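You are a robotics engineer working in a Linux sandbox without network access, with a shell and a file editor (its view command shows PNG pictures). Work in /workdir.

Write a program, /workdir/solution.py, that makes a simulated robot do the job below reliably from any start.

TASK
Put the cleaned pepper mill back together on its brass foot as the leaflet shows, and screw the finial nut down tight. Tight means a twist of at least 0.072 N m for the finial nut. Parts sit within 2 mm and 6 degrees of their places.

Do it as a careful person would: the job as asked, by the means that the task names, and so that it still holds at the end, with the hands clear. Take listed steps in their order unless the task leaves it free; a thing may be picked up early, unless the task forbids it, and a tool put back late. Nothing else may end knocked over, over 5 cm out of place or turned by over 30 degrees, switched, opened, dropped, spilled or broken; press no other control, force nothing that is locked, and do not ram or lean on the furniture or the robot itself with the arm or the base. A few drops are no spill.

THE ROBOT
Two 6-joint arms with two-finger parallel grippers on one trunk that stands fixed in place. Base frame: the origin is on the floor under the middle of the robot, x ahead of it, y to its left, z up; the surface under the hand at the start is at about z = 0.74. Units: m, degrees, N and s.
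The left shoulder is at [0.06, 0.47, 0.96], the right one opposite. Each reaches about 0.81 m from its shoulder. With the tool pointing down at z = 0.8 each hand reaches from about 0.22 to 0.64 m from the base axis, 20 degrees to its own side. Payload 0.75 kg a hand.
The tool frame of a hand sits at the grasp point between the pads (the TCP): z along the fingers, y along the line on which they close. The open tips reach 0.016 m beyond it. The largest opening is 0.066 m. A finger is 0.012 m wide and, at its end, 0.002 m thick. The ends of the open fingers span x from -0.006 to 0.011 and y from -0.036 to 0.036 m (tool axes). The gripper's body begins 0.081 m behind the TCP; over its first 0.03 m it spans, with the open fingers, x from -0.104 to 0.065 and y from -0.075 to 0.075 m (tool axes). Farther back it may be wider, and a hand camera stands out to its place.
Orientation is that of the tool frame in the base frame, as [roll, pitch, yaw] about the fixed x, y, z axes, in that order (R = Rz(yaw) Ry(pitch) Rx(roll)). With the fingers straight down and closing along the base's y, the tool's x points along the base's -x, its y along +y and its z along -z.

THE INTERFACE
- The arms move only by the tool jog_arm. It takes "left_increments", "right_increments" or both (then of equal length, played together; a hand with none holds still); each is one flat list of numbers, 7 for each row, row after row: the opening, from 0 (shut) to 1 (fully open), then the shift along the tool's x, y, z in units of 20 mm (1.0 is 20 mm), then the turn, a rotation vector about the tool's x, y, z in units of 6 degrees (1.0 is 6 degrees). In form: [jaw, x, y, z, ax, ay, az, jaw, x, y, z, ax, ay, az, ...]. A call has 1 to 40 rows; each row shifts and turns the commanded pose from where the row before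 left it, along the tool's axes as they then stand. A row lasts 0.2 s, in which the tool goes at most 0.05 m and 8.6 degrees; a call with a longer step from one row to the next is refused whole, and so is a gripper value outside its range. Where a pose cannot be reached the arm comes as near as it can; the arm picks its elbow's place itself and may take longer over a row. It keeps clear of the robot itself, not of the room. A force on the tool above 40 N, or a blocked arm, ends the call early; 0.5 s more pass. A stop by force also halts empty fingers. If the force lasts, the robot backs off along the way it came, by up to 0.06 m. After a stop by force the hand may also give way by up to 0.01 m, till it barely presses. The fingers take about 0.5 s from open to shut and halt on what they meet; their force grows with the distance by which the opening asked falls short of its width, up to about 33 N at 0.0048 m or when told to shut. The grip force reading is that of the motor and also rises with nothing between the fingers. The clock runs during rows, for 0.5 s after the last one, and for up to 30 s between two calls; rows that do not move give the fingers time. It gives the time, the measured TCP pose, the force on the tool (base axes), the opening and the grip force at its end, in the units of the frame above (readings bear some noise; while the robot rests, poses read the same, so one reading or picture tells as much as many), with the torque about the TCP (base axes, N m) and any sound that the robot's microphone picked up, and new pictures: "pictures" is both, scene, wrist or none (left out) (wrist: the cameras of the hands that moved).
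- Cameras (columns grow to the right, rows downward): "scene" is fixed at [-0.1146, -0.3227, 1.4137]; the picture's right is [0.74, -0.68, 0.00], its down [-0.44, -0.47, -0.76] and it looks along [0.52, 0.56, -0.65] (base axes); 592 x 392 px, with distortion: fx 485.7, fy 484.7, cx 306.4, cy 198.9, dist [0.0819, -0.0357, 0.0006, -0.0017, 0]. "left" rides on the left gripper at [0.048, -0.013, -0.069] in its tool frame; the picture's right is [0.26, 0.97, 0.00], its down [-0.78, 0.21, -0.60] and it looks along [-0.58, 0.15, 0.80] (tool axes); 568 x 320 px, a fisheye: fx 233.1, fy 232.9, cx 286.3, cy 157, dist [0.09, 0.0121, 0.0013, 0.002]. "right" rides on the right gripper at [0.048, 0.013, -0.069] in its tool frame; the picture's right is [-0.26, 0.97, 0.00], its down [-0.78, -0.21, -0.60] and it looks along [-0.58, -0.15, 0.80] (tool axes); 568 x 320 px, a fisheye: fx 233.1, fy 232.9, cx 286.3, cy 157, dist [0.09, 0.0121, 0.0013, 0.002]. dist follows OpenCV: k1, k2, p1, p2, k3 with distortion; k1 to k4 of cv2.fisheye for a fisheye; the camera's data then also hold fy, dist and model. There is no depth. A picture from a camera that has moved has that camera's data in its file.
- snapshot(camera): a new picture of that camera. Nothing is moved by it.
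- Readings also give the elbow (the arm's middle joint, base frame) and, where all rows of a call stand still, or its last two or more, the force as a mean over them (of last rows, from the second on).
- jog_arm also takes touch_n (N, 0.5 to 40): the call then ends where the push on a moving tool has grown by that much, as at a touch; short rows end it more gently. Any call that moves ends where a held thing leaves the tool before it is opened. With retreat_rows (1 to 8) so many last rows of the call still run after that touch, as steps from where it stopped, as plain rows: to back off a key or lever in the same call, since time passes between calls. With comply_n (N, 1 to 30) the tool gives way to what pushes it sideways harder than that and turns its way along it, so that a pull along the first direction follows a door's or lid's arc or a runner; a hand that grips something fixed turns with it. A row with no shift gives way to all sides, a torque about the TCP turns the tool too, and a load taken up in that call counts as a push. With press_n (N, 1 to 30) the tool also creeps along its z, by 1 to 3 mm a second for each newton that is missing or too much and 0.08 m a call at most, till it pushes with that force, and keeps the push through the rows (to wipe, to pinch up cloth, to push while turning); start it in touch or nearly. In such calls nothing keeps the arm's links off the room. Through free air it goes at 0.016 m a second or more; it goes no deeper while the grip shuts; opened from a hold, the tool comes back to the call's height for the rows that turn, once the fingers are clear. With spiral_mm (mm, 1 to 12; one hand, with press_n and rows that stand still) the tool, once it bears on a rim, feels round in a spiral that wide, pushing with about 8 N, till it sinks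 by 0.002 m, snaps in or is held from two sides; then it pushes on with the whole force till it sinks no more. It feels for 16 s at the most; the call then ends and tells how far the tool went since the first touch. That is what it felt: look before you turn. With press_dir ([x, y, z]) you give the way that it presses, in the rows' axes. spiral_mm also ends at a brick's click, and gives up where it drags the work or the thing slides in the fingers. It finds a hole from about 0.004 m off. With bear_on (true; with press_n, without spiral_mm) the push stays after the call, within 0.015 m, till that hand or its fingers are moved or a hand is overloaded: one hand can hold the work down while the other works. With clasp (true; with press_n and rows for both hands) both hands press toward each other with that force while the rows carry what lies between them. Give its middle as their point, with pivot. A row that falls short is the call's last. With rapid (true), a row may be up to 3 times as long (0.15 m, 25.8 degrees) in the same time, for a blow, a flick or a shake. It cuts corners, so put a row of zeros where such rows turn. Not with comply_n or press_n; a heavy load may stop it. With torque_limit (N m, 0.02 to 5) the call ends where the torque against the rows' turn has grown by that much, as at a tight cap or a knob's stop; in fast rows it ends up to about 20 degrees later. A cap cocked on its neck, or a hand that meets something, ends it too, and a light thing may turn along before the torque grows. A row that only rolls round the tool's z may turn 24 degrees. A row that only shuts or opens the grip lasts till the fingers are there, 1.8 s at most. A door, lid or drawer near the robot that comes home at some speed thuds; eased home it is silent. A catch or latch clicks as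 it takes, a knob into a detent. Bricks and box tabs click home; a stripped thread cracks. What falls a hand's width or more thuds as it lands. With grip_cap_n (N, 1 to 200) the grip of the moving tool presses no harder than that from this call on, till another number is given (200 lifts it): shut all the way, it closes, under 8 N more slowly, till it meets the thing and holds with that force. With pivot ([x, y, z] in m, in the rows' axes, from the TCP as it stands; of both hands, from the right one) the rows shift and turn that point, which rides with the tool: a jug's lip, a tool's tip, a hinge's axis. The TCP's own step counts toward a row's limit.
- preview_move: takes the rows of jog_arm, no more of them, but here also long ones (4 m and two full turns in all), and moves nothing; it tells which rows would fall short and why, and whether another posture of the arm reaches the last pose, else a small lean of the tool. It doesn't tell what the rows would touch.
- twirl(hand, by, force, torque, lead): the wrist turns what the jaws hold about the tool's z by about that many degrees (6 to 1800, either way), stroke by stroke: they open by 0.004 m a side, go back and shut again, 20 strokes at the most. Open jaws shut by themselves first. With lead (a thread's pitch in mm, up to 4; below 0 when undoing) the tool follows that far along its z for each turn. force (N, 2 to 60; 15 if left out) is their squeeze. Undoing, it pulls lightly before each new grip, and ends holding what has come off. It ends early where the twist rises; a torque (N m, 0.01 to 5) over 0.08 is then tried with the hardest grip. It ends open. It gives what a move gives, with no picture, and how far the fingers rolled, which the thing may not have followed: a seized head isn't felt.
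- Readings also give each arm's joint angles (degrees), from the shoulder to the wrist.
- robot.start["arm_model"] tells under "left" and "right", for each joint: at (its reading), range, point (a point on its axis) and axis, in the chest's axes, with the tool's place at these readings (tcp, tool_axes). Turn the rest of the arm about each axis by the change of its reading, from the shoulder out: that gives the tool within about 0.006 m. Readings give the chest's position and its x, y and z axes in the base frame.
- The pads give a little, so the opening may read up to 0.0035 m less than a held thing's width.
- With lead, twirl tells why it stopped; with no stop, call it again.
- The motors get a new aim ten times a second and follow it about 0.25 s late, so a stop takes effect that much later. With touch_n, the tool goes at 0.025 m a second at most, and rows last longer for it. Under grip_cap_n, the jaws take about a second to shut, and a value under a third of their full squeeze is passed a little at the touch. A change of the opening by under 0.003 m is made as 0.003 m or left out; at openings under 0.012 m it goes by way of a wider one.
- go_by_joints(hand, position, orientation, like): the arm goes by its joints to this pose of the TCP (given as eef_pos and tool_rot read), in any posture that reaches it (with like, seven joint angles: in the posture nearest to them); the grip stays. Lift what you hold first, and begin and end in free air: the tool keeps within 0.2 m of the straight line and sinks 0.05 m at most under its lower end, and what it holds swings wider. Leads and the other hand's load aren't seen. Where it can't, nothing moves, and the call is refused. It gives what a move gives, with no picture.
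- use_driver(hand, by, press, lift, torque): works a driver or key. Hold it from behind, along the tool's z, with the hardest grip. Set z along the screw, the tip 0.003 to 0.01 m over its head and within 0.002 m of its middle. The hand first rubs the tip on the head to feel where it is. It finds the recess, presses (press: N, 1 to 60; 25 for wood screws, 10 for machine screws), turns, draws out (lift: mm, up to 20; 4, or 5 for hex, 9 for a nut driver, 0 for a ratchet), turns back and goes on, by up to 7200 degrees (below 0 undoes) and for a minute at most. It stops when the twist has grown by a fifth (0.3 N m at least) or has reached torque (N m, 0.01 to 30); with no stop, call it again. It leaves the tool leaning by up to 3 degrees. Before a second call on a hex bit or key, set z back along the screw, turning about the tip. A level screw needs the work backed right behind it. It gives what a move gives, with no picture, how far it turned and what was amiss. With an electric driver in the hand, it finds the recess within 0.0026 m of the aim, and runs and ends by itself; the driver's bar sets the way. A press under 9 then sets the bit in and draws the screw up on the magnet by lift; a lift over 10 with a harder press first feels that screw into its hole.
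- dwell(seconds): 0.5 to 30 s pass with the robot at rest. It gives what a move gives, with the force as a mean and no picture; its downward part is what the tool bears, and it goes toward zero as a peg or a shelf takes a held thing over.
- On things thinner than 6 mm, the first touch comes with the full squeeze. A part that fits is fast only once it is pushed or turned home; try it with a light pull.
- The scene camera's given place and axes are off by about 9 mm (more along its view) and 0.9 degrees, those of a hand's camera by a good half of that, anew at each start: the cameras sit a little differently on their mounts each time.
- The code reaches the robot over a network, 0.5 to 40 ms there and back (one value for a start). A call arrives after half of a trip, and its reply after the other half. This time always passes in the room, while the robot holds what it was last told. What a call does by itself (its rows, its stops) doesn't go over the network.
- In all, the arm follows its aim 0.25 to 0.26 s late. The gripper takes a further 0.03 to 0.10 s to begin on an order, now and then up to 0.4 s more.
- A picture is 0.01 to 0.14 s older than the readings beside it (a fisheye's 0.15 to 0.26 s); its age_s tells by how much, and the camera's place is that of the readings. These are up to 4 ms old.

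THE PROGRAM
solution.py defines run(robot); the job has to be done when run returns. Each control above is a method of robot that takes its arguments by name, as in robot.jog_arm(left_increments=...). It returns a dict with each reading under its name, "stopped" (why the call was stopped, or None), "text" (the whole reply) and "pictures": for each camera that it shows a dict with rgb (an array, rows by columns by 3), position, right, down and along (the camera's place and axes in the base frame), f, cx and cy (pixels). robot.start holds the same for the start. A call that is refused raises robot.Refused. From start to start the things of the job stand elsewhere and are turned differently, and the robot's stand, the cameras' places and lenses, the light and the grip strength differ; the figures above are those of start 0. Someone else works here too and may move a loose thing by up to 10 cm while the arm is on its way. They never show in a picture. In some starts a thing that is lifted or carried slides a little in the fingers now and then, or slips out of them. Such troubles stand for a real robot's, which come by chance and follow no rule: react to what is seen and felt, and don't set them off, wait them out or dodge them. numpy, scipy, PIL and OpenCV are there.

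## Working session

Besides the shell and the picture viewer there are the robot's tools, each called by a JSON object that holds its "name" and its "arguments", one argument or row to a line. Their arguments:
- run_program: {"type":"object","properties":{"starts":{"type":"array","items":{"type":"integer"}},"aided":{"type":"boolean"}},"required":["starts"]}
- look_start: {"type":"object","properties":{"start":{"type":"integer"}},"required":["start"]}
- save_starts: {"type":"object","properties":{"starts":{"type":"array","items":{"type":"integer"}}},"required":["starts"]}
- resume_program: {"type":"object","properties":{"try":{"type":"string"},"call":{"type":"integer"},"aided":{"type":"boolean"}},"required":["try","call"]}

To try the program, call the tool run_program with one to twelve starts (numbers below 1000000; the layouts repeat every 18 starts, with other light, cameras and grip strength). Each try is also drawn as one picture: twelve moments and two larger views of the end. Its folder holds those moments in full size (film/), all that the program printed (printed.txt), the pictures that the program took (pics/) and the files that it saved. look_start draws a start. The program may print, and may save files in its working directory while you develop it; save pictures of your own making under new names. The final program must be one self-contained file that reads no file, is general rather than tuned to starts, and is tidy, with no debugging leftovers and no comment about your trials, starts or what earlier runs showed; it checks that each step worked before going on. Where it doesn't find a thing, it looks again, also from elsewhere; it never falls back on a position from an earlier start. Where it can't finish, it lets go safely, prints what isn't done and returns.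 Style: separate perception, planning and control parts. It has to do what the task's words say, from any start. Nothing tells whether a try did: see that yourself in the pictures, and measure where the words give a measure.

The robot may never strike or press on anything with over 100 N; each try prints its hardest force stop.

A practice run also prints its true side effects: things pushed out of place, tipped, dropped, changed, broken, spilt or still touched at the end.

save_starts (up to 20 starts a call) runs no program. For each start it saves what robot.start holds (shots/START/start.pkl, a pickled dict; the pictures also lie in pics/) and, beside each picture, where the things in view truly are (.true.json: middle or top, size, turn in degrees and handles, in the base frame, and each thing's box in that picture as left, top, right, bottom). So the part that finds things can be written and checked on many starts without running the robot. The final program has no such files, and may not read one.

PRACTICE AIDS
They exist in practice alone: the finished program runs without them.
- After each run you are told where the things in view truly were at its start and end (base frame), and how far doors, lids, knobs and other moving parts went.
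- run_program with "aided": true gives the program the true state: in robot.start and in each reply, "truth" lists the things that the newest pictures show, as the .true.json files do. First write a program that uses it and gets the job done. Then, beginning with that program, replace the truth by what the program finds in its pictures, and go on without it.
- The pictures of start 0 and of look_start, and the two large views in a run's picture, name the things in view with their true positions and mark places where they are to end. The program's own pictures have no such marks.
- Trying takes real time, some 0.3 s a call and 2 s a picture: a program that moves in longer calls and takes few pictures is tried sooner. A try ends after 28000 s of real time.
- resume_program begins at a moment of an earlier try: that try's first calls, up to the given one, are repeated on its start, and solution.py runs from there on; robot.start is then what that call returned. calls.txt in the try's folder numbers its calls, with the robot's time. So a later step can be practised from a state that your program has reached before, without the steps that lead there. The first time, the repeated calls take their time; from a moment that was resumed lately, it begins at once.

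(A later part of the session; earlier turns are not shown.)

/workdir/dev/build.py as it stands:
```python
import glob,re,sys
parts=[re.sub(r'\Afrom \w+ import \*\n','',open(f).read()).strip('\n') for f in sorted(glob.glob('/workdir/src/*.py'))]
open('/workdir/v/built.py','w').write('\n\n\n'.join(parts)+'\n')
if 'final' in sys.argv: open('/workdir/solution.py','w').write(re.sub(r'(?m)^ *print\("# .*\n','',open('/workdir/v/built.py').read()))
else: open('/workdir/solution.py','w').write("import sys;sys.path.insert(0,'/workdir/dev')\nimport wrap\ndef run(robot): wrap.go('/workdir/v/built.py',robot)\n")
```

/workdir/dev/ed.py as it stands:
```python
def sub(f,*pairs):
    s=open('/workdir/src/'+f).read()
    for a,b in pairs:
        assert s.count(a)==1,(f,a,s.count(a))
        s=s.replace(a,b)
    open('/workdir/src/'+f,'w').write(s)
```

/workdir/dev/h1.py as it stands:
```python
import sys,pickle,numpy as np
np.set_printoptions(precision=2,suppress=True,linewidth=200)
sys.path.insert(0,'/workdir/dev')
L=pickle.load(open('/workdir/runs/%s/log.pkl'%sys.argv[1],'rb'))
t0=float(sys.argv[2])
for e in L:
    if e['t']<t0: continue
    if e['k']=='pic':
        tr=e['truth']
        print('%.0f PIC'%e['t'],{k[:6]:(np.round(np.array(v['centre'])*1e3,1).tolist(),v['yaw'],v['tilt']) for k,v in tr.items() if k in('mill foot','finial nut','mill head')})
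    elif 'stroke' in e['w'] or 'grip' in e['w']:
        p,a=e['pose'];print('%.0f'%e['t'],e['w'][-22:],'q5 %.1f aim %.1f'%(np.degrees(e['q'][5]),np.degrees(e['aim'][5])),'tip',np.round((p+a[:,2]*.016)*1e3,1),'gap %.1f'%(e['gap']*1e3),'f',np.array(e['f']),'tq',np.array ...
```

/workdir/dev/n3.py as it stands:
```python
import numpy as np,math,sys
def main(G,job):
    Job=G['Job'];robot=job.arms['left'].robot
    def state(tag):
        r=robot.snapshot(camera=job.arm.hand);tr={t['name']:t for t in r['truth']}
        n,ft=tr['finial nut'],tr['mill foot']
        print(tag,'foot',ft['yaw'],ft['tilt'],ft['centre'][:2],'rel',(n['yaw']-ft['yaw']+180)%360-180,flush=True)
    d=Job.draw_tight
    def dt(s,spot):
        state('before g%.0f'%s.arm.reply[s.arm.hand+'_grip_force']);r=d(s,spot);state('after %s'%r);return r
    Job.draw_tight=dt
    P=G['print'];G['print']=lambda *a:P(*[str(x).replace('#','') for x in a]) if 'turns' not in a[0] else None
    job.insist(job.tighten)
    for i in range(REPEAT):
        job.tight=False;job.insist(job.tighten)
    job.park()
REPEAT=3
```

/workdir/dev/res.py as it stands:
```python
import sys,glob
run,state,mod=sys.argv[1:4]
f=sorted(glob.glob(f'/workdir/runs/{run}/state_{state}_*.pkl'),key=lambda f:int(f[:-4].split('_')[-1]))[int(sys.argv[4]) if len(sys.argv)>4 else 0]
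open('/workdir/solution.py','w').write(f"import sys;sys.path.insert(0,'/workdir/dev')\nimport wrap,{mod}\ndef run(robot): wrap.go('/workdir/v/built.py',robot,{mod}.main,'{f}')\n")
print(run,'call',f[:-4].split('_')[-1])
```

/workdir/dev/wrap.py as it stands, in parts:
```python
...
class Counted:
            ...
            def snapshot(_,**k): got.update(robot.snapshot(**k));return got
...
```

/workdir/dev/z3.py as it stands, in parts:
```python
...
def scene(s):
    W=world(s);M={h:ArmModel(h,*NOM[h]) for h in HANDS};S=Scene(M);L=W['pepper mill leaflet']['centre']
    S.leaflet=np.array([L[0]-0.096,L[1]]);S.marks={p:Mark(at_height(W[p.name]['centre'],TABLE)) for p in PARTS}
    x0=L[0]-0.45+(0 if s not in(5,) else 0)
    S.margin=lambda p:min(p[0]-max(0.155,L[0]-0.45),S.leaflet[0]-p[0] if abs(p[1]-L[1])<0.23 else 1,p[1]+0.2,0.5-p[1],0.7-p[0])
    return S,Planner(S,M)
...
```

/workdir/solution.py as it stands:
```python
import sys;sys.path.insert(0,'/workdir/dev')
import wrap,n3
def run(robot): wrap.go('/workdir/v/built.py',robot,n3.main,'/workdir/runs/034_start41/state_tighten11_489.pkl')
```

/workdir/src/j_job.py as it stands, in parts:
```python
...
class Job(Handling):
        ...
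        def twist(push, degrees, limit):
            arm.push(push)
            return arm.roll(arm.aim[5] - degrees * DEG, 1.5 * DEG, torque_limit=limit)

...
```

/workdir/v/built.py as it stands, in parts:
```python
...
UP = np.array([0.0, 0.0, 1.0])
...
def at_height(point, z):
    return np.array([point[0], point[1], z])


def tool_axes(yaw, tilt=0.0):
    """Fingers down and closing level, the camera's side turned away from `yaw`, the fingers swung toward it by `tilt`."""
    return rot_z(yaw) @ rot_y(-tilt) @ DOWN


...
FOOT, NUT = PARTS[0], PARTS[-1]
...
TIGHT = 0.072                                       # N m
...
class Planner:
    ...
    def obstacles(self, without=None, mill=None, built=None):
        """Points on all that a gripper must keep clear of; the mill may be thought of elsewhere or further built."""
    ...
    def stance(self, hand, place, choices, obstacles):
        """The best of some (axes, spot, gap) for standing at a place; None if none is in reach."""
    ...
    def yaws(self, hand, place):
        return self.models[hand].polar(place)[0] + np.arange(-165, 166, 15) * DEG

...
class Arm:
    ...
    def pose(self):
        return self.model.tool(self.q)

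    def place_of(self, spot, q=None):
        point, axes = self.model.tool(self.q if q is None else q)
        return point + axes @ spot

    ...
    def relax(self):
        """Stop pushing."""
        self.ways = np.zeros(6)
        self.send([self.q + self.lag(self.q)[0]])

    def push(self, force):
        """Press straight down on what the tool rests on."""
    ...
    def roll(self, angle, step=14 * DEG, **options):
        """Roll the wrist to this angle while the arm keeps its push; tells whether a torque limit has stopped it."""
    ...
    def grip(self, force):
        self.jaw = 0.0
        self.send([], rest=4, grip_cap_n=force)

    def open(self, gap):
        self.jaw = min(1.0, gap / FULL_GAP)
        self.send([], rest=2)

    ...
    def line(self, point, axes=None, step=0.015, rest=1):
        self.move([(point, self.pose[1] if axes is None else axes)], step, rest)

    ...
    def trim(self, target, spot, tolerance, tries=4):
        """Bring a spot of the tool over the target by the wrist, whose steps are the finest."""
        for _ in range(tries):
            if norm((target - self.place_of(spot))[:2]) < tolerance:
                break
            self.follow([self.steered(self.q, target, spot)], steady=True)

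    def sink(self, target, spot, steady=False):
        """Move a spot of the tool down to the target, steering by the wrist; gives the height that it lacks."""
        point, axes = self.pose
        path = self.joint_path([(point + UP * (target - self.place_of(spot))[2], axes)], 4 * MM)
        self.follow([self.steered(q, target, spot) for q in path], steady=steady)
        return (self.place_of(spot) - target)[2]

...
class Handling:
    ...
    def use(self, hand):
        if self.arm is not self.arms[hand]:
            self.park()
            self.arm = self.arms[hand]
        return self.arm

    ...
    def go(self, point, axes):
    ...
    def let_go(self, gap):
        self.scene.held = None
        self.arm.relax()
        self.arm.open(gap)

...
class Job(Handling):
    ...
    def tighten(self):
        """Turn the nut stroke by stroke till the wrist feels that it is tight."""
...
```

```bash
cd /workdir && sed -i "s/elif 'stroke' in e\['w'\]/elif 'stroke' in e['w'] or 'draw' in e['w']/" dev/h1.py; for r in 040_start40 041_start41; do python dev/h1.py $r 0 | grep -E "twist" | grep -v "push" | cut -c1-170; done; ls runs/041_start41/pics | tail -3; ls start0/pics; cat runs/041_start41/calls.txt | tail -3
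```

```text
968 /draw_tight/twist/roll q5 146.3 aim 146.3 tip [368.7 276.2 868.8] gap 20.6 f [-0.5 -0.3  0.4] tq [-0.02  0.01 -0.21]
976 /draw_tight/twist/roll q5 145.6 aim 145.6 tip [369.  276.5 861.8] gap 19.9 f [ 0.5 -0.7 -0.3] tq [ 0.05  0.07 -0.1 ]
983 /draw_tight/twist/roll q5 132.2 aim 130.6 tip [369.  276.8 861.7] gap 19.9 f [-0.3 -0.8 20.4] tq [-0.34  0.15  0.37]
1010 /draw_tight/twist/roll q5 156.0 aim 156.0 tip [368.9 276.5 869.6] gap 21.0 f [ 0.7 -0.1  1.5] tq [ 0.11  0.07 -0.24]
1019 /draw_tight/twist/roll q5 156.3 aim 156.3 tip [369.  276.6 862. ] gap 20.4 f [1.  0.  1.6] tq [ 0.    0.02 -0.23]
1024 /draw_tight/twist/roll q5 142.8 aim 141.3 tip [369.  276.8 861.9] gap 20.4 f [ 0.8 -0.6 20.8] tq [-0.31  0.29  0.42]
1054 /draw_tight/twist/roll q5 152.4 aim 152.4 tip [369.2 276.4 867.8] gap 20.4 f [ 1.1 -0.7  1.4] tq [ 0.05 -0.09 -0.1 ]
1064 /draw_tight/twist/roll q5 150.2 aim 150.2 tip [369.  276.5 861.8] gap 19.9 f [ 1.8 -0.2  0.6] tq [ 0.04  0.02 -0.22]
1069 /draw_tight/twist/roll q5 136.7 aim 135.2 tip [369.2 276.6 861.7] gap 19.9 f [ 1.  -1.  21.1] tq [-0.24  0.22  0.46]
1097 /draw_tight/twist/roll q5 153.2 aim 153.2 tip [369.4 275.8 869.4] gap 21.0 f [1.5 0.6 0.6] tq [ 0.06  0.11 -0.13]
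1106 /draw_tight/twist/roll q5 152.8 aim 152.8 tip [369.5 276.  862.1] gap 20.8 f [0.5 0.2 1.4] tq [ 0.02  0.07 -0.25]
1112 /draw_tight/twist/roll q5 139.5 aim 137.8 tip [369.5 276.1 862. ] gap 20.8 f [ 1.2 -1.9 21.3] tq [-0.35  0.24  0.4 ]
810 /draw_tight/twist/roll q5 157.5 aim 157.5 tip [336.3 196.6 868.7] gap 20.8 f [-0.8  0.6  1. ] tq [-0.02 -0.1  -0.12]
825 /draw_tight/twist/roll q5 128.7 aim 127.7 tip [336.4 196.3 862.1] gap 20.1 f [-1.1  1.7 19. ] tq [ 0.   -0.05  0.22]
830 /draw_tight/twist/roll q5 114.8 aim 113.7 tip [336.3 196.1 862.1] gap 20.1 f [-1.6  0.7 19.3] tq [-0.01 -0.07  0.22]
859 /draw_tight/twist/roll q5 152.0 aim 152.0 tip [335.3 197.6 868.1] gap 20.7 f [-0.5 -0.4  0.8] tq [ 0.02 -0.01 -0.11]
871 /draw_tight/twist/roll q5 140.6 aim 140.6 tip [334.9 196.9 862.3] gap 20.4 f [-2.5  1.4  1.1] tq [ 0.01 -0.05 -0.18]
878 /draw_tight/twist/roll q5 126.9 aim 125.6 tip [334.6 196.  861.7] gap 20.4 f [ 0.7 -3.3 22.8] tq [0.05 0.32 0.35]
910 /draw_tight/twist/roll q5 141.8 aim 141.2 tip [333.9 195.4 868.1] gap 21.1 f [-1.9  0.8  7.5] tq [-0.13 -0.1   0.3 ]
927 /draw_tight/twist/roll q5 112.8 aim 111.8 tip [334.1 194.6 862.1] gap 20.2 f [-4.3  3.5 18. ] tq [-0.21  0.04  0.39]
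932 /draw_tight/twist/roll q5 98.4 aim 97.8 tip [334.1 194.9 862. ] gap 20.2 f [ 1.4 -2.1 21.6] tq [0.11 0.22 0.32]
949 /draw_tight/twist/roll q5 142.6 aim 141.9 tip [334.  196.5 868.1] gap 20.7 f [ 0.7 -2.3  6.8] tq [-0.11  0.    0.3 ]
959 /draw_tight/twist/roll q5 136.5 aim 136.5 tip [334.1 195.5 862.2] gap 20.2 f [-1.6  1.8  0.2] tq [-0.03  0.   -0.22]
964 /draw_tight/twist/roll q5 123.1 aim 121.5 tip [333.4 195.3 862.2] gap 20.2 f [-0.9  0.  20. ] tq [-0.02  0.2   0.34]
992 /draw_tight/twist/roll q5 158.7 aim 158.7 tip [333.1 195.8 870. ] gap 20.6 f [-0.7  0.2  0.6] tq [-0.05 -0.06 -0.24]
1003 /draw_tight/twist/roll q5 148.5 aim 148.5 tip [333.  194.9 862.2] gap 20.2 f [-2.8  3.2 -0.4] tq [-0.06 -0.05 -0.22]
1010 /draw_tight/twist/roll q5 135.3 aim 133.5 tip [333.  194.6 862. ] gap 20.2 f [ 3.7 -3.6 20.7] tq [0.05 0.3  0.47]
748_left.png
755_left.json
755_left.png
000_left.json
000_left.png
000_right.json
000_right.png
000_scene.json
000_scene.png
698 1023.7 s jog_arm
699 1024.4 s go_by_joints
700 1025.5 s jog_arm
```

```bash
cd /workdir && for r in 032_start28 032_start29 032_start30 032_start33 032_start35 034_start36 034_start37 029_start6; do echo $r $(ls runs/$r | grep tighten) ; grep -E "turns|push" runs/$r/trace.txt | tail -3; done
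```

```text
032_start28 state_tighten11_568.pkl
919 # turns 6.08 True [289.9 223.3 871.2]
926 # push 8 False [289.9 223.3 871. ]
929 # push 10 True [290.  223.3 870.9]
032_start29 state_tighten11_426.pkl
702 # turns 5.30 False [285.9  18.3 870.7]
726 # turns 6.08 True [285.7  18.3 869.5]
728 # push 8 True [285.8  18.4 869.1]
032_start30 state_tighten11_498.pkl
824 # turns 5.34 False [441.5 183.2 868.6]
848 # turns 6.09 True [440.9 183.2 869.1]
854 # push 8 True [441.1 183.2 869. ]
032_start33 state_tighten11_470.pkl
789 # turns 6.20 True [242.3  22.7 866.5]
807 # turns 6.30 True [242.6  22.7 866.9]
810 # push 8 True [242.1  21.8 866.3]
032_start35 state_tighten11_499.pkl
814 # push 8 False [429.4 184.6 866.4]
830 # turns 6.24 True [431.  185.  867.8]
834 # push 10 True [430.  185.1 864.2]
034_start36 state_tighten11_486.pkl
803 # turns 5.28 False [403.6 219.8 869.9]
827 # turns 6.09 True [402.7 221.1 868.9]
829 # push 8 True [402.8 221.1 868.8]
034_start37 state_tighten11_475.pkl
785 # turns 5.33 False [237.5 -22.  870.4]
810 # turns 6.08 True [235.6 -21.2 866.5]
832 # push 8 True [236.8 -20.7 864.4]
029_start6 state_tighten11_539.pkl
917 # turns 6.13 True [239.8  24.8 869.5]
934 # turns 6.23 True [239.2  24.4 867.4]
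937 # push 8 True [239.3  24.6 865.9]
```

```bash
cd /workdir && cat > dev/n4.py <<'E'
import numpy as np,math,sys
def main(G,job):
    DEG=G['DEG'];Job=G['Job'];import wrap
    globals().update({k:G[k] for k in ('tool_axes','FOOT','NUT','UP','at_height','FINGER_END','Stance')})
    robot=job.arms['left'].robot
    job.snug=False
    out=open('exp.txt','w')
    def state(tag):
        arm=job.arm
        r=robot.snapshot(camera=arm.hand);tr={t['name']:t for t in r['truth']}
        d=[arm.reply,r]+[robot.dwell(seconds=0.5) for _ in range(2)]
        tq=[x[arm.hand+'_ft_torque'][2] for x in d if arm.hand+'_ft_torque' in x]
        n,ft=tr['finial nut'],tr['mill foot']
        print(tag,'q5 %.1f lag %.2f'%(arm.q[5]/DEG,(arm.q[5]-arm.aim[5])/DEG),'tq',tq,'fz %.0f'%arm.reply[arm.hand+'_ft_force'][2],'z %.1f'%(arm.place_of([0,0,.016])[2]*1e3),'gap %.1f g%.0f'%(arm.gap*1e3,arm.reply[arm.hand+'_grip_force']),'foot',ft['yaw'],'rel',(n['yaw']-ft['yaw']+180)%360-180,'head',(tr['mill head']['yaw']-ft['yaw']+180)%360-180,file=out,flush=True)
    class Next(Exception): pass
    def stroke():
        arm=job.arm;start=arm.q[5]
        if job.turns<5.9:
            arm.push(4)
            arm.roll(max(-160*DEG,start-(5.95-job.turns)*2*math.pi),torque_limit=0.05)
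            job.turns+=(start-arm.q[5])/(2*math.pi);return
        raise Next
    Job.stroke=lambda s:stroke()
    try: job.tighten()
    except Next: pass
    builder=job.arm;job.let_go(0.04);builder.line(at_height(builder.pose[0],0.92),rest=2)
    hand='right' if builder.hand=='left' else 'left'
    arm=job.use(hand);pl=job.planner
    place=job.scene.place(FOOT)
    ch=[]
    for yaw in pl.yaws(hand,place):
        ax=tool_axes(yaw,55*DEG);ch.append((ax,np.array([.004,0,.006])-ax.T@UP*0.043,0.066))
    st=pl.stance(hand,place,ch,pl.obstacles(without=FOOT))
    print(hand,st.room,np.degrees(G['yaw_and_tilt'](st.axes)),file=out,flush=True)
    arm.jaw=1.0
    job.go(st.point+UP*0.13,st.axes);arm.line(st.point+UP*.01,st.axes,rest=2);arm.trim(place+UP*.043,np.array([.004,0,.006]),1e-3);arm.grip(60);arm.push(15)
    print('holder gap',arm.gap,arm.pose[0],file=out,flush=True)
    job.arm=builder
    def stroke():
        arm=job.arm
        state('gripped')
        for i in range(26):
            arm.roll(arm.aim[5]-7*DEG,1.5*DEG);state('fwd')
        for i in range(22):
            arm.roll(arm.aim[5]+7*DEG,1.5*DEG);state('back')
        raise Next
    Job.stroke=lambda s:stroke()
    try: job.tighten()
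    except Next: pass
E
python dev/res.py 032_start29 tighten11 n4
```

```text
032_start29 call 426
```

{"name": "resume_program", "arguments": {
  "try": "032_start29",
  "call": 426,
  "aided": true
}}

```text
start 29: the program ran to its end; ended at 779 s after 109 calls; force stops 0; side effects: pm barrel is still touched; pm band is still touched; picture: runs/042_start29/film.png
truly, at the start (base frame, m): mill foot middle [0.292, 0.013, 0.807], turned -49.0 degrees; cone burr middle [0.236, 0.173, 0.749], turned 69.0 degrees; ring burr middle [0.276, 0.095, 0.747], turned -86.0 degrees; spring middle [0.418, 0.133, 0.748], turned -10.0 degrees; shaft guide middle [0.337, 0.162, 0.744], turned -101.0 degrees; tall barrel middle [0.251, 0.323, 0.764], turned 82.0 degrees; brass band middle [0.297, -0.148, 0.746], turned 12.0 degrees; short barrel middle [0.395, -0.064, 0.754], turned 131.0 degrees; drive plate middle [0.222, 0.247, 0.746], turned 171.0 degrees; mill head middle [0.339, 0.285, 0.756], turned 63.0 degrees; finial nut middle [0.433, 0.31, 0.75], turned 32.0 degrees; pepper mill leaflet middle [0.574, 0.14, 0.873], turned -90.0 degrees
truly, at the end (base frame, m): mill foot middle [0.292, 0.017, 0.807], turned -58.0 degrees; tall barrel middle [0.292, 0.018, 0.776], turned 39.0 degrees; brass band middle [0.292, 0.017, 0.8], turned 21.0 degrees; short barrel middle [0.293, 0.017, 0.815], turned 116.0 degrees; mill head middle [0.291, 0.017, 0.847], turned 35.0 degrees; finial nut middle [0.292, 0.017, 0.873], turned -68.0 degrees; pepper mill leaflet middle [0.574, 0.14, 0.873], turned -90.0 degrees; blue napkin middle [0.3, -0.411, 0.759], its own corners [[0.216, -0.413, 0.75], [0.294, -0.519, 0.742], [0.342, -0.312, 0.76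], [0.27, -0.293, 0.743]], 21% lying open
ENDED Trouble('the finial nut is not on the shaft') [('go', 72), ('main', 48), ('g', 59), ('tighten', 1862)]
calls 535
```

```bash
cd /workdir && cat runs/042_start29/exp.txt
```

```text
right 0.028019887915785358 [95.1 55. ]
holder gap 0.0518 [0.3 0.  0.8]
```

```bash
cd /workdir && ls runs/042_start29/pics/*.png | tail -2; python - <<'E'
import glob,cv2,numpy as np
f=sorted(glob.glob('/workdir/runs/042_start29/pics/*.png'))[-2:]
cv2.imwrite('/workdir/v/t.png',np.vstack([cv2.imread(x) for x in f]))
E
```

```text
runs/042_start29/pics/584_left.png
runs/042_start29/pics/586_left.png
```

View /workdir/v/t.png

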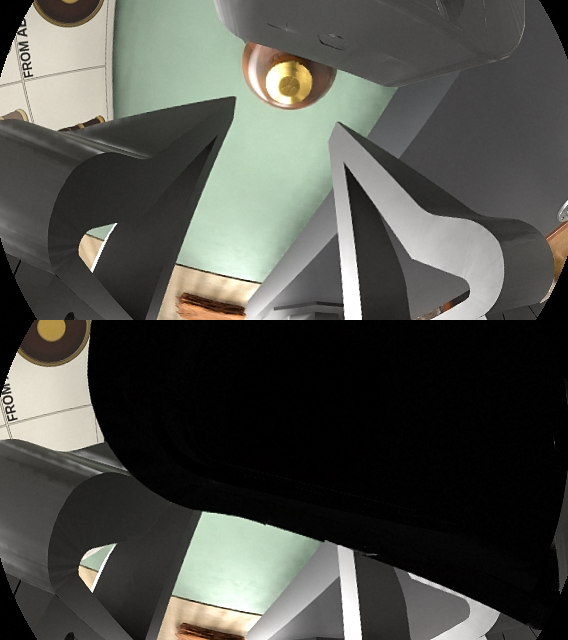

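```bash
cd /workdir && cat > dev/n5.py <<'E'
import numpy as np,math,sys
def main(G,job):
    DEG=G['DEG'];Job=G['Job'];import wrap
    globals().update({k:G[k] for k in ('tool_axes','FOOT','NUT','UP','at_height','FINGER_END','Stance')})
    robot=job.arms['left'].robot
    job.snug=False
    out=open('exp.txt','w')
    def state(tag):
        arm=job.arm
        r=robot.snapshot(camera=arm.hand);tr={t['name']:t for t in r['truth']}
        d=[arm.reply,r]+[robot.dwell(seconds=0.5) for _ in range(2)]
        tq=[x[arm.hand+'_ft_torque'][2] for x in d if arm.hand+'_ft_torque' in x]
        n,ft=tr['finial nut'],tr['mill foot']
        print(tag,'q5 %.1f lag %.2f'%(arm.q[5]/DEG,(arm.q[5]-arm.aim[5])/DEG),'tq',tq,'fz %.0f'%arm.reply[arm.hand+'_ft_force'][2],'z %.1f'%(arm.place_of([0,0,.016])[2]*1e3),'gap %.1f g%.0f'%(arm.gap*1e3,arm.reply[arm.hand+'_grip_force']),'foot',ft['yaw'],'rel',(n['yaw']-ft['yaw']+180)%360-180,'head',(tr['mill head']['yaw']-ft['yaw']+180)%360-180,n['foot_top_z'],file=out,flush=True)
    class Next(Exception): pass
    def stroke():
        arm=job.arm;start=arm.q[5]
        if job.turns<5.85:
            arm.push(4)
            arm.roll(max(-160*DEG,start-(5.9-job.turns)*2*math.pi),torque_limit=0.05)
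            job.turns+=(start-arm.q[5])/(2*math.pi);return
        state('gripped');spot=np.array([0.7e-3,0,.016])
        arm.relax();arm.open(0.026);arm.sink(at_height(arm.place_of(spot),0.859),spot);arm.push(3);arm.grip(60)
        for i in range(30):
            if i%4==0: arm.push(14)
            arm.roll(arm.aim[5]-10*DEG,1.5*DEG);state('fwd')
        raise Next
    Job.stroke=lambda s:stroke()
    try: job.tighten()
    except Next: pass
E
python dev/res.py 032_start29 tighten11 n5
```

```text
032_start29 call 426
```

{"name": "resume_program", "arguments": {
  "try": "032_start29",
  "call": 426,
  "aided": true
}}

```text
start 29: the program ran to its end; ended at 899 s after 233 calls; force stops 0; side effects: pm head is still touched; pm knob is still touched; picture: runs/043_start29/film.png
truly, at the start (base frame, m): mill foot middle [0.292, 0.013, 0.807], turned -49.0 degrees; cone burr middle [0.236, 0.173, 0.749], turned 69.0 degrees; ring burr middle [0.276, 0.095, 0.747], turned -86.0 degrees; spring middle [0.418, 0.133, 0.748], turned -10.0 degrees; shaft guide middle [0.337, 0.162, 0.744], turned -101.0 degrees; tall barrel middle [0.251, 0.323, 0.764], turned 82.0 degrees; brass band middle [0.297, -0.148, 0.746], turned 12.0 degrees; short barrel middle [0.395, -0.064, 0.754], turned 131.0 degrees; drive plate middle [0.222, 0.247, 0.746], turned 171.0 degrees; mill head middle [0.339, 0.285, 0.756], turned 63.0 degrees; finial nut middle [0.433, 0.31, 0.75], turned 32.0 degrees; pepper mill leaflet middle [0.574, 0.14, 0.873], turned -90.0 degrees
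truly, at the end (base frame, m): mill foot middle [0.293, 0.024, 0.807], turned 173.0 degrees; tall barrel middle [0.293, 0.023, 0.776], turned -90.0 degrees; brass band middle [0.293, 0.023, 0.8], turned -108.0 degrees; short barrel middle [0.293, 0.023, 0.815], turned -14.0 degrees; mill head middle [0.293, 0.023, 0.847], turned -95.0 degrees; finial nut middle [0.293, 0.024, 0.873], turned 20.0 degrees; blue napkin middle [0.3, -0.411, 0.759], its own corners [[0.216, -0.413, 0.75], [0.294, -0.519, 0.742], [0.342, -0.312, 0.76], [0.27, -0.293, 0.743]], 21% lying open; pepper mill leaflet middle [0.574, 0.14, 0.873], turned -90.0 degrees
calls 659
```

```bash
cd /workdir && cat runs/043_start29/exp.txt
```

```text
gripped q5 157.9 lag -0.09 tq [-0.07, -0.12, -0.03] fz 2 z 869.4 gap 20.6 g30 foot -59.0 rel 9.0 head 93.0 [0.863, 0.883]
fwd q5 148.5 lag 0.64 tq [0.22, 0.2, 0.18] fz 20 z 862.2 gap 20.0 g30 foot -59.0 rel 1.0 head 93.0 [0.863, 0.883]
fwd q5 138.0 lag 0.15 tq [0.18, 0.11, 0.12] fz 23 z 862.1 gap 20.0 g30 foot -59.0 rel -10.0 head 93.0 [0.863, 0.883]
fwd q5 128.1 lag 0.23 tq [0.22, 0.17, 0.14] fz 20 z 862.1 gap 20.0 g30 foot -60.0 rel -18.0 head 93.0 [0.863, 0.883]
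fwd q5 118.1 lag 0.20 tq [0.21, 0.2, 0.16] fz 22 z 862.1 gap 20.0 g30 foot -60.0 rel -28.0 head 93.0 [0.863, 0.883]
fwd q5 108.3 lag 0.24 tq [0.29, 0.18, 0.19] fz 22 z 862.0 gap 20.0 g30 foot -60.0 rel -38.0 head 93.0 [0.863, 0.883]
fwd q5 98.8 lag 0.71 tq [0.28, 0.26, 0.26] fz 20 z 862.0 gap 20.0 g30 foot -60.0 rel -47.0 head 92.0 [0.863, 0.883]
fwd q5 88.4 lag 0.31 tq [0.3, 0.21, 0.15] fz 21 z 862.0 gap 20.0 g30 foot -61.0 rel -57.0 head 93.0 [0.863, 0.883]
fwd q5 78.4 lag 0.34 tq [0.32, 0.26, 0.21] fz 23 z 861.9 gap 20.0 g30 foot -61.0 rel -67.0 head 93.0 [0.863, 0.883]
fwd q5 68.9 lag 0.55 tq [0.35, 0.29, 0.24] fz 23 z 861.9 gap 20.0 g30 foot -61.0 rel -75.0 head 92.0 [0.863, 0.883]
fwd q5 58.7 lag 0.32 tq [0.33, 0.22, 0.23] fz 21 z 862.0 gap 20.0 g30 foot -62.0 rel -84.0 head 92.0 [0.863, 0.883]
fwd q5 48.6 lag 0.22 tq [0.31, 0.23, 0.21] fz 21 z 862.0 gap 20.0 g29 foot -63.0 rel -93.0 head 93.0 [0.863, 0.883]
fwd q5 38.8 lag 0.45 tq [0.38, 0.27, 0.22] fz 22 z 862.0 gap 20.0 g30 foot -63.0 rel -102.0 head 92.0 [0.863, 0.883]
fwd q5 29.2 lag 0.34 tq [0.4, 0.27, 0.2] fz 22 z 862.0 gap 20.0 g30 foot -64.0 rel -110.0 head 93.0 [0.863, 0.883]
fwd q5 19.4 lag 0.57 tq [0.38, 0.33, 0.26] fz 23 z 861.9 gap 20.0 g30 foot -67.0 rel -117.0 head 92.0 [0.863, 0.883]
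fwd q5 9.2 lag 0.33 tq [0.43, 0.28, 0.28] fz 20 z 861.8 gap 20.0 g30 foot -73.0 rel -121.0 head 93.0 [0.863, 0.883]
fwd q5 -0.5 lag 0.67 tq [0.39, 0.32, 0.29] fz 24 z 861.8 gap 20.0 g30 foot -79.0 rel -124.0 head 92.0 [0.863, 0.883]
fwd q5 -9.8 lag 0.69 tq [0.39, 0.28, 0.28] fz 22 z 861.8 gap 20.0 g30 foot -81.0 rel -131.0 head 92.0 [0.863, 0.883]
fwd q5 -19.9 lag 0.59 tq [0.42, 0.3, 0.24] fz 22 z 862.1 gap 20.0 g30 foot -87.0 rel -135.0 head 92.0 [0.863, 0.883]
fwd q5 -29.7 lag 0.74 tq [0.38, 0.28, 0.28] fz 20 z 862.1 gap 20.0 g30 foot -96.0 rel -136.0 head 92.0 [0.863, 0.883]
fwd q5 -40.0 lag 0.51 tq [0.37, 0.26, 0.22] fz 23 z 861.7 gap 20.0 g30 foot -104.0 rel -138.0 head 92.0 [0.863, 0.883]
fwd q5 -49.3 lag 0.68 tq [0.41, 0.31, 0.29] fz 22 z 861.7 gap 20.0 g30 foot -112.0 rel -139.0 head 92.0 [0.863, 0.883]
fwd q5 -59.1 lag 0.91 tq [0.41, 0.31, 0.27] fz 21 z 862.1 gap 20.0 g30 foot -120.0 rel -141.0 head 92.0 [0.863, 0.883]
fwd q5 -69.2 lag 0.75 tq [0.48, 0.33, 0.27] fz 22 z 862.1 gap 20.0 g30 foot -128.0 rel -143.0 head 92.0 [0.863, 0.883]
fwd q5 -79.4 lag 0.54 tq [0.49, 0.3, 0.25] fz 23 z 862.0 gap 20.2 g30 foot -137.0 rel -144.0 head 93.0 [0.863, 0.883]
fwd q5 -88.9 lag 0.54 tq [0.4, 0.29, 0.27] fz 19 z 861.9 gap 20.2 g30 foot -145.0 rel -145.0 head 93.0 [0.863, 0.883]
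fwd q5 -99.0 lag 0.46 tq [0.46, 0.26, 0.23] fz 22 z 861.9 gap 20.2 g29 foot -153.0 rel -147.0 head 92.0 [0.863, 0.883]
fwd q5 -109.1 lag 0.32 tq [0.4, 0.3, 0.27] fz 22 z 861.9 gap 20.2 g30 foot -162.0 rel -148.0 head 92.0 [0.863, 0.883]
fwd q5 -119.1 lag 0.29 tq [0.35, 0.27, 0.26] fz 22 z 861.9 gap 20.2 g30 foot -170.0 rel -150.0 head 92.0 [0.863, 0.883]
fwd q5 -128.7 lag 0.39 tq [0.42, 0.29, 0.24] fz 22 z 861.9 gap 20.2 g30 foot -178.0 rel -152.0 head 92.0 [0.863, 0.883]
fwd q5 -138.6 lag 0.49 tq [0.45, 0.26, 0.25] fz 22 z 861.9 gap 20.2 g30 foot 173.0 rel -153.0 head 92.0 [0.863, 0.883]
```

```bash
cd /workdir/dev && python - <<'E'
from ed import sub
sub('j_job',('''        felt |= twist(13, 30, TIGHT + self.TIP_DRAG)
        print("# bearing", felt, arm.reply["stopped"] is not None, arm.q[5] / DEG, arm.gap * 1e3)
        twist(13, 15, 3 * TIGHT + self.TIP_DRAG)
''','''        felt = felt or twist(13, 45, TIGHT + self.TIP_DRAG)
        print("# bearing", felt, arm.reply["stopped"] is not None, arm.q[5] / DEG, arm.gap * 1e3)
        if felt:
            twist(13, 50, 3 * TIGHT + self.TIP_DRAG)
'''))
E
sed -i 's/REPEAT=3/REPEAT=0/' n3.py; cd ..; grep -n "twist(13" src/j_job.py; python dev/build.py; python dev/res.py 034_start41 tighten11 n3
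```

```text
250:        felt |= twist(13, 30, TIGHT + self.TIP_DRAG)
252:        twist(13, 15, 3 * TIGHT + self.TIP_DRAG)
034_start41 call 489Traceback (most recent call last):
  File "<stdin>", line 2, in <module>
  File "/workdir/dev/ed.py", line 2, in sub
    s=open('/workdir/src/'+f).read()
      ~~~~^^^^^^^^^^^^^^^^^^^
FileNotFoundError: [Errno 2] No such file or directory: '/workdir/src/j_job'
```

{"name": "resume_program", "arguments": {
  "try": "034_start41",
  "call": 489,
  "aided": true
}}

```text
start 41: the program ran to its end; ended at 845 s after 99 calls; force stops 0; side effects: none; picture: runs/044_start41/film.png
truly, at the start (base frame, m): mill foot middle [0.563, -0.039, 0.807], turned 46.0 degrees; cone burr middle [0.435, 0.026, 0.749], turned 116.0 degrees; ring burr middle [0.48, 0.334, 0.747], turned 68.0 degrees; spring middle [0.492, 0.158, 0.748], turned 176.0 degrees; shaft guide middle [0.448, 0.264, 0.744], turned 70.0 degrees; tall barrel middle [0.561, 0.415, 0.764], turned 175.0 degrees; brass band middle [0.372, -0.08, 0.746], turned 94.0 degrees; short barrel middle [0.417, 0.098, 0.754], turned -79.0 degrees; drive plate middle [0.332, 0.079, 0.746], turned -112.0 degrees; mill head middle [0.513, 0.097, 0.756], turned -11.0 degrees; finial nut middle [0.519, 0.25, 0.75], turned -137.0 degrees; blue napkin middle [0.45, -0.361, 0.759], its own corners [[0.366, -0.363, 0.75], [0.444, -0.469, 0.742], [0.492, -0.262, 0.76], [0.42, -0.243, 0.743]], 21% lying open; pepper mill leaflet middle [0.731, 0.221, 0.873], turned -91.0 degrees
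truly, at the end (base frame, m): mill foot middle [0.339, 0.193, 0.807], turned -22.0 degrees; tall barrel middle [0.339, 0.193, 0.776], turned 64.0 degrees; brass band middle [0.338, 0.194, 0.8], turned 93.0 degrees; short barrel middle [0.338, 0.194, 0.815], turned -123.0 degrees; mill head middle [0.339, 0.193, 0.847], turned -49.0 degrees; finial nut middle [0.339, 0.193, 0.873], turned -69.0 degrees; blue napkin middle [0.45, -0.361, 0.759], its own corners [[0.366, -0.363, 0.75], [0.444, -0.469, 0.742], [0.492, -0.262, 0.76], [0.42, -0.243, 0.743]], 21% lying open
before g21 foot -19.0 0 [0.339, 0.193] rel -6.0
  ! 809 tighten/draw_tight/twist/roll ['stopped in row 3 (left hand): the torque grew by the amount asked; the commanded pose is now the measured one']
809  clean True 158.82950767073896 [337.4 196.9 868.5]
824  bearing True False 130.63339036627264 20.400000000000002
830  extra False 116.8627362201276 20.400000000000002
after True foot -22.0 0 [0.339, 0.193] rel -47.0
840  rise finial nut -0.2 0.75
calls 588
```

```bash
cd /workdir && python dev/res.py 034_start31 tighten11 n3
```

```text
034_start31 call 531
```

{"name": "resume_program", "arguments": {
  "try": "034_start31",
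  "call": 531,
  "aided": true
}}

```text
start 31: the program ran to its end; ended at 1035 s after 154 calls; force stops 0; side effects: none; picture: runs/045_start31/film.png
truly, at the start (base frame, m): mill foot middle [0.444, 0.077, 0.807], turned -33.0 degrees; cone burr middle [0.463, 0.162, 0.749], turned 61.0 degrees; ring burr middle [0.232, -0.036, 0.747], turned -77.0 degrees; spring middle [0.453, 0.373, 0.748], turned -167.0 degrees; shaft guide middle [0.305, 0.139, 0.744], turned 67.0 degrees; tall barrel middle [0.28, 0.233, 0.764], turned -15.0 degrees; brass band middle [0.382, 0.188, 0.746], turned 30.0 degrees; short barrel middle [0.455, -0.096, 0.754], turned 108.0 degrees; drive plate middle [0.519, -0.174, 0.746], turned -111.0 degrees; mill head middle [0.349, 0.406, 0.756], turned -34.0 degrees; finial nut middle [0.371, 0.046, 0.75], turned -2.0 degrees; pepper mill leaflet middle [0.62, 0.087, 0.873], turned -90.0 degrees; blue napkin middle [0.35, -0.461, 0.759], its own corners [[0.266, -0.464, 0.75], [0.344, -0.569, 0.742], [0.392, -0.362, 0.76], [0.319, -0.343, 0.743]], 21% lying open
truly, at the end (base frame, m): mill foot middle [0.238, 0.063, 0.807], turned -70.0 degrees; tall barrel middle [0.238, 0.063, 0.776], turned 8.0 degrees; brass band middle [0.238, 0.063, 0.8], turned 49.0 degrees; short barrel middle [0.237, 0.063, 0.815], turned 7.0 degrees; mill head middle [0.238, 0.063, 0.847], turned -68.0 degrees; finial nut middle [0.238, 0.063, 0.873], turned 4.0 degrees; blue napkin middle [0.35, -0.461, 0.759], its own corners [[0.266, -0.464, 0.75], [0.344, -0.569, 0.742], [0.392, -0.362, 0.76], [0.319, -0.343, 0.743]], 21% lying open
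  ! 898 tighten/stroke/roll ['stopped in row 19 (left hand): the torque grew by the amount asked; the commanded pose is now the measured one']
before g24 foot -46.0 0 [0.239, 0.06] rel 146.0
920  clean False 142.63654503243617 [236.7  61.8 866.4]
937  bearing False False 113.3380335887129 20.299999999999997
942  extra False 99.1576770469096 20.299999999999997
after False foot -50.0 0 [0.238, 0.061] rel 119.0
before g24 foot -51.0 0 [0.238, 0.061] rel 120.0
959  clean False 142.95641736435485 [237.   62.2 865.3]
976  bearing False False 113.59018021385806 20.0
982  extra False 99.38158513823528 20.0
after False foot -54.0 0 [0.238, 0.061] rel 86.0
before g24 foot -54.0 0 [0.238, 0.061] rel 86.0
998  clean False 143.2524199938458 [236.9  62.7 866.8]
  ! 1013 tighten/draw_tight/twist/roll ['stopped in row 17 (left hand): the torque grew by the amount asked; the commanded pose is now the measured one']
1013  bearing True True 119.23355825646674 20.0
1019  extra False 105.71398507302206 20.299999999999997
after True foot -70.0 0 [0.238, 0.063] rel 74.0
1029  rise finial nut -1.2 0.81
calls 685
```

```bash
cd /workdir && sed -e 's/if job.turns<5.85/if job.turns<6.0/; s/(5.9-job.turns)/(6.05-job.turns)/; s/arm.push(14)/arm.push(14 if i<8 else 20 if i<16 else 26)/; s/i%4==0/i%2==0/' dev/n5.py > dev/n6.py; python dev/res.py 032_start29 tighten11 n6
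```

```text
032_start29 call 426
```

{"name": "resume_program", "arguments": {
  "try": "032_start29",
  "call": 426,
  "aided": true
}}

```text
start 29: the program ran to its end; ended at 872 s after 200 calls; force stops 0; side effects: pm head is still touched; picture: runs/046_start29/film.png
truly, at the start (base frame, m): mill foot middle [0.292, 0.013, 0.807], turned -49.0 degrees; cone burr middle [0.236, 0.173, 0.749], turned 69.0 degrees; ring burr middle [0.276, 0.095, 0.747], turned -86.0 degrees; spring middle [0.418, 0.133, 0.748], turned -10.0 degrees; shaft guide middle [0.337, 0.162, 0.744], turned -101.0 degrees; tall barrel middle [0.251, 0.323, 0.764], turned 82.0 degrees; brass band middle [0.297, -0.148, 0.746], turned 12.0 degrees; short barrel middle [0.395, -0.064, 0.754], turned 131.0 degrees; drive plate middle [0.222, 0.247, 0.746], turned 171.0 degrees; mill head middle [0.339, 0.285, 0.756], turned 63.0 degrees; finial nut middle [0.433, 0.31, 0.75], turned 32.0 degrees; pepper mill leaflet middle [0.574, 0.14, 0.873], turned -90.0 degrees
truly, at the end (base frame, m): mill foot middle [0.287, 0.022, 0.807], turned -88.0 degrees; tall barrel middle [0.287, 0.022, 0.776], turned 9.0 degrees; brass band middle [0.287, 0.022, 0.8], turned -9.0 degrees; short barrel middle [0.287, 0.021, 0.815], turned 86.0 degrees; mill head middle [0.287, 0.022, 0.847], turned 4.0 degrees; finial nut middle [0.287, 0.022, 0.873], turned 110.0 degrees; pepper mill leaflet middle [0.574, 0.14, 0.873], turned -90.0 degrees; blue napkin middle [0.3, -0.411, 0.759], its own corners [[0.216, -0.413, 0.75], [0.294, -0.519, 0.742], [0.342, -0.312, 0.76], [0.27, -0.293, 0.743]], 21% lying open
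  ! 872 tighten/roll ['stopped in row 7 (left hand): the held thing left the tool; the commanded pose is now the measured one']
ENDED Trouble('the left arm stopped: stopped in row 7 (left hand): the held thing left the tool; the commanded pose is now the measured one') [('stroke', 26), ('roll', 1348), ('_send', 29), ('send', 1310)]
calls 626
```

```bash
cd /workdir && cut -c1-112 runs/046_start29/exp.txt
```

```text
gripped q5 157.9 lag 0.29 tq [0.11, 0.07, 0.11] fz 5 z 867.7 gap 21.0 g30 foot -59.0 rel -46.0 head 92.0 [0.863,
fwd q5 148.3 lag 0.45 tq [0.22, 0.16, 0.17] fz 21 z 862.1 gap 20.6 g30 foot -60.0 rel -55.0 head 93.0 [0.863, 0.
fwd q5 138.1 lag 0.24 tq [0.22, 0.18, 0.15] fz 21 z 862.2 gap 20.6 g30 foot -60.0 rel -65.0 head 93.0 [0.863, 0.
fwd q5 128.6 lag 0.45 tq [0.22, 0.18, 0.12] fz 19 z 862.1 gap 20.6 g30 foot -60.0 rel -74.0 head 93.0 [0.863, 0.
fwd q5 118.4 lag 0.28 tq [0.29, 0.18, 0.15] fz 21 z 862.1 gap 20.6 g30 foot -60.0 rel -84.0 head 92.0 [0.863, 0.
fwd q5 108.8 lag 0.40 tq [0.24, 0.21, 0.15] fz 21 z 862.0 gap 20.6 g30 foot -61.0 rel -93.0 head 93.0 [0.863, 0.
fwd q5 98.9 lag 0.51 tq [0.27, 0.22, 0.17] fz 22 z 862.0 gap 20.6 g30 foot -61.0 rel -102.0 head 93.0 [0.863, 0.
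fwd q5 89.6 lag 0.76 tq [0.38, 0.29, 0.27] fz 22 z 862.0 gap 20.6 g30 foot -61.0 rel -111.0 head 92.0 [0.863, 0.
fwd q5 79.4 lag 0.53 tq [0.27, 0.23, 0.19] fz 22 z 862.0 gap 20.8 g30 foot -62.0 rel -117.0 head 93.0 [0.863, 0.
fwd q5 69.9 lag 0.43 tq [0.24, 0.2, 0.2] fz 26 z 861.8 gap 20.5 g30 foot -62.0 rel -118.0 head 92.0 [0.863, 0.88
fwd q5 59.9 lag 0.46 tq [0.35, 0.34, 0.23] fz 26 z 861.9 gap 20.0 g30 foot -62.0 rel -119.0 head 92.0 [0.863, 0.
fwd q5 50.3 lag 0.42 tq [0.35, 0.25, 0.25] fz 27 z 862.0 gap 20.0 g30 foot -63.0 rel -126.0 head 92.0 [0.863, 0.
fwd q5 40.6 lag 0.75 tq [0.45, 0.37, 0.32] fz 30 z 861.9 gap 20.0 g30 foot -65.0 rel -133.0 head 92.0 [0.863, 0.
fwd q5 31.4 lag 0.82 tq [0.41, 0.38, 0.3] fz 30 z 861.8 gap 20.2 g30 foot -71.0 rel -136.0 head 92.0 [0.863, 0.8
fwd q5 21.5 lag 0.87 tq [0.54, 0.42, 0.35] fz 31 z 861.7 gap 20.2 g30 foot -76.0 rel -140.0 head 92.0 [0.863, 0.
fwd q5 12.2 lag 0.67 tq [0.55, 0.41, 0.36] fz 30 z 861.7 gap 20.2 g29 foot -84.0 rel -141.0 head 92.0 [0.863, 0.
fwd q5 2.2 lag 0.69 tq [0.53, 0.35, 0.33] fz 30 z 861.7 gap 20.2 g30 foot -87.0 rel -148.0 head 92.0 [0.863, 0.8
fwd q5 -7.2 lag 0.65 tq [0.56, 0.41, 0.33] fz 35 z 861.6 gap 20.2 g30 foot -88.0 rel -155.0 head 92.0 [0.863, 0.
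fwd q5 -16.9 lag 0.95 tq [0.45, 0.34, 0.29] fz 33 z 861.8 gap 20.3 g30 foot -90.0 rel -158.0 head 92.0 [0.863, 0
fwd q5 -26.5 lag 0.31 tq [0.29, 0.26, 0.22] fz 35 z 861.8 gap 20.3 g30 foot -91.0 rel -159.0 head 93.0 [0.863, 0
fwd q5 -36.2 lag 0.66 tq [0.31, 0.27, 0.26] fz 38 z 861.7 gap 19.8 g30 foot -91.0 rel -160.0 head 92.0 [0.863, 0
fwd q5 -46.4 lag -0.17 tq [0.14, 0.05, 0.07] fz 37 z 861.7 gap 19.4 g30 foot -91.0 rel -160.0 head 92.0 [0.863, 
fwd q5 -56.1 lag 0.12 tq [0.17, 0.15, 0.08] fz 34 z 861.5 gap 18.4 g30 foot -91.0 rel -161.0 head 92.0 [0.863, 0
fwd q5 -65.7 lag 0.38 tq [0.15, 0.07, 0.14] fz 32 z 861.5 gap 16.8 g30 foot -91.0 rel -160.0 head 92.0 [0.863, 0
```

```bash
cd /workdir && cat > dev/n7.py <<'E'
import numpy as np,math,sys
def main(G,job):
    DEG=G['DEG'];Job=G['Job'];import wrap
    globals().update({k:G[k] for k in ('tool_axes','FOOT','NUT','UP','at_height','FINGER_END','Stance')})
    robot=job.arms['left'].robot
    job.snug=False;G['print']=lambda *a:None
    out=open('exp.txt','w');S={'n':0};free=[]
    def state(tag):
        arm=job.arm
        r=robot.snapshot(camera=arm.hand);tr={t['name']:t for t in r['truth']}
        n,ft=tr['finial nut'],tr['mill foot'];rel=n['yaw']-ft['yaw'];S.setdefault('rel',rel);S.setdefault('foot',ft['yaw'])
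        print(tag,'lag %.2f'%((arm.q[5]-arm.aim[5])/DEG),'T %.2f'%(arm.reply[arm.hand+'_ft_torque'][2]-np.median(free)),'fz %.0f'%arm.reply[arm.hand+'_ft_force'][2],'z %.1f'%(arm.place_of([0,0,.016])[2]*1e3),'gap %.1f g%.0f'%(arm.gap*1e3,arm.reply[arm.hand+'_grip_force']),'spin',(S['foot']-ft['yaw']+20)%360-20,ft['centre'][:2],'A',(S['rel']-rel+20)%360-20,file=out,flush=True)
    st=Job.stroke
    def stroke(s):
        st(s)
        if not s.arm.reply['stopped']: free.append(s.arm.reply[s.arm.hand+'_ft_torque'][2])
        if s.snug: print('snug %.2f'%s.turns,bool(s.arm.reply['stopped']),free,file=out)
    def draw(s,spot):
        arm=job.arm
        if not S['n']: state('start')
        arm.relax();arm.open(0.026);arm.sink(at_height(arm.place_of(spot),0.859-.007),spot);arm.push(3);arm.grip(60)
        a0=arm.aim[5];end=a0-50*DEG
        arm.push(14)
        if arm.roll(end,1.5*DEG,torque_limit=0.19):
            at=(a0-arm.q[5])/DEG;arm.push(14);g=arm.roll(end,1.5*DEG,torque_limit=0.4);state('stop at %2.0f %s'%(at,g))
        else: state('no stop        ')
        S['n']+=1
        return S['n']>=6
    Job.stroke=stroke;Job.draw_tight=draw
    job.tighten()
E
python dev/res.py 032_start29 tighten11 n7
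```

```text
032_start29 call 426
```

{"name": "resume_program", "arguments": {
  "try": "032_start29",
  "call": 426,
  "aided": true
}}

```text
start 29: the program ran to its end; ended at 942 s after 207 calls; force stops 0; side effects: none; picture: runs/047_start29/film.png
truly, at the start (base frame, m): mill foot middle [0.292, 0.013, 0.807], turned -49.0 degrees; cone burr middle [0.236, 0.173, 0.749], turned 69.0 degrees; ring burr middle [0.276, 0.095, 0.747], turned -86.0 degrees; spring middle [0.418, 0.133, 0.748], turned -10.0 degrees; shaft guide middle [0.337, 0.162, 0.744], turned -101.0 degrees; tall barrel middle [0.251, 0.323, 0.764], turned 82.0 degrees; brass band middle [0.297, -0.148, 0.746], turned 12.0 degrees; short barrel middle [0.395, -0.064, 0.754], turned 131.0 degrees; drive plate middle [0.222, 0.247, 0.746], turned 171.0 degrees; mill head middle [0.339, 0.285, 0.756], turned 63.0 degrees; finial nut middle [0.433, 0.31, 0.75], turned 32.0 degrees; pepper mill leaflet middle [0.574, 0.14, 0.873], turned -90.0 degrees
truly, at the end (base frame, m): mill foot middle [0.292, 0.02, 0.807], turned -173.0 degrees; tall barrel middle [0.292, 0.02, 0.776], turned -76.0 degrees; brass band middle [0.292, 0.02, 0.8], turned -94.0 degrees; short barrel middle [0.291, 0.02, 0.815], turned 1.0 degrees; mill head middle [0.291, 0.021, 0.847], turned -81.0 degrees; finial nut middle [0.292, 0.02, 0.873], turned 14.0 degrees; blue napkin middle [0.3, -0.411, 0.759], its own corners [[0.216, -0.413, 0.75], [0.294, -0.519, 0.742], [0.342, -0.312, 0.76], [0.27, -0.293, 0.743]], 21% lying open; pepper mill leaflet middle [0.574, 0.14, 0.873], turned -90.0 degrees
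  ! 731 tighten/stroke/roll ['stopped in row 22 (left hand): the torque grew by the amount asked; the commanded pose is now the measured one']
  ! 788 tighten/roll ['stopped in row 10 (left hand): the torque grew by the amount asked; the commanded pose is now the measured one']
  ! 820 tighten/roll ['stopped in row 8 (left hand): the torque grew by the amount asked; the commanded pose is now the measured one']
  ! 854 tighten/roll ['stopped in row 9 (left hand): the torque grew by the amount asked; the commanded pose is now the measured one']
  ! 885 tighten/roll ['stopped in row 6 (left hand): the torque grew by the amount asked; the commanded pose is now the measured one']
  ! 921 tighten/roll ['stopped in row 9 (left hand): the torque grew by the amount asked; the commanded pose is now the measured one']
calls 633
```

```bash
cd /workdir && python dev/res.py 034_start31 tighten11 n7
```

```text
034_start31 call 531
```

{"name": "resume_program", "arguments": {
  "try": "034_start31",
  "call": 531,
  "aided": true
}}

```text
start 31: the program ran to its end; ended at 1118 s after 210 calls; force stops 0; side effects: none; picture: runs/048_start31/film.png
truly, at the start (base frame, m): mill foot middle [0.444, 0.077, 0.807], turned -33.0 degrees; cone burr middle [0.463, 0.162, 0.749], turned 61.0 degrees; ring burr middle [0.232, -0.036, 0.747], turned -77.0 degrees; spring middle [0.453, 0.373, 0.748], turned -167.0 degrees; shaft guide middle [0.305, 0.139, 0.744], turned 67.0 degrees; tall barrel middle [0.28, 0.233, 0.764], turned -15.0 degrees; brass band middle [0.382, 0.188, 0.746], turned 30.0 degrees; short barrel middle [0.455, -0.096, 0.754], turned 108.0 degrees; drive plate middle [0.519, -0.174, 0.746], turned -111.0 degrees; mill head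 middle [0.349, 0.406, 0.756], turned -34.0 degrees; finial nut middle [0.371, 0.046, 0.75], turned -2.0 degrees; pepper mill leaflet middle [0.62, 0.087, 0.873], turned -90.0 degrees; blue napkin middle [0.35, -0.461, 0.759], its own corners [[0.266, -0.464, 0.75], [0.344, -0.569, 0.742], [0.392, -0.362, 0.76], [0.319, -0.343, 0.743]], 21% lying open
truly, at the end (base frame, m): mill foot middle [0.235, 0.063, 0.807], turned -137.0 degrees; tall barrel middle [0.235, 0.063, 0.776], turned -59.0 degrees; brass band middle [0.235, 0.064, 0.8], turned -19.0 degrees; short barrel middle [0.236, 0.064, 0.815], turned -61.0 degrees; mill head middle [0.235, 0.064, 0.847], turned -136.0 degrees; finial nut middle [0.235, 0.063, 0.873], turned -84.0 degrees; blue napkin middle [0.35, -0.461, 0.759], its own corners [[0.266, -0.464, 0.75], [0.344, -0.569, 0.742], [0.392, -0.362, 0.76], [0.319, -0.343, 0.743]], 21% lying open; pepper mill leaflet middle [0.62, 0.087, 0.873], turned -90.0 degrees
  ! 902 tighten/stroke/roll ['stopped in row 19 (left hand): the torque grew by the amount asked; the commanded pose is now the measured one']
  ! 961 tighten/roll ['stopped in row 16 (left hand): the torque grew by the amount asked; the commanded pose is now the measured one']
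  ! 991 tighten/roll ['stopped in row 12 (left hand): the torque grew by the amount asked; the commanded pose is now the measured one']
  ! 1035 tighten/roll ['stopped in row 35 (left hand): the torque grew by the amount asked; the commanded pose is now the measured one']
calls 741
```

```bash
cd /workdir && python dev/res.py 034_start41 tighten11 n7
```

```text
034_start41 call 489
```

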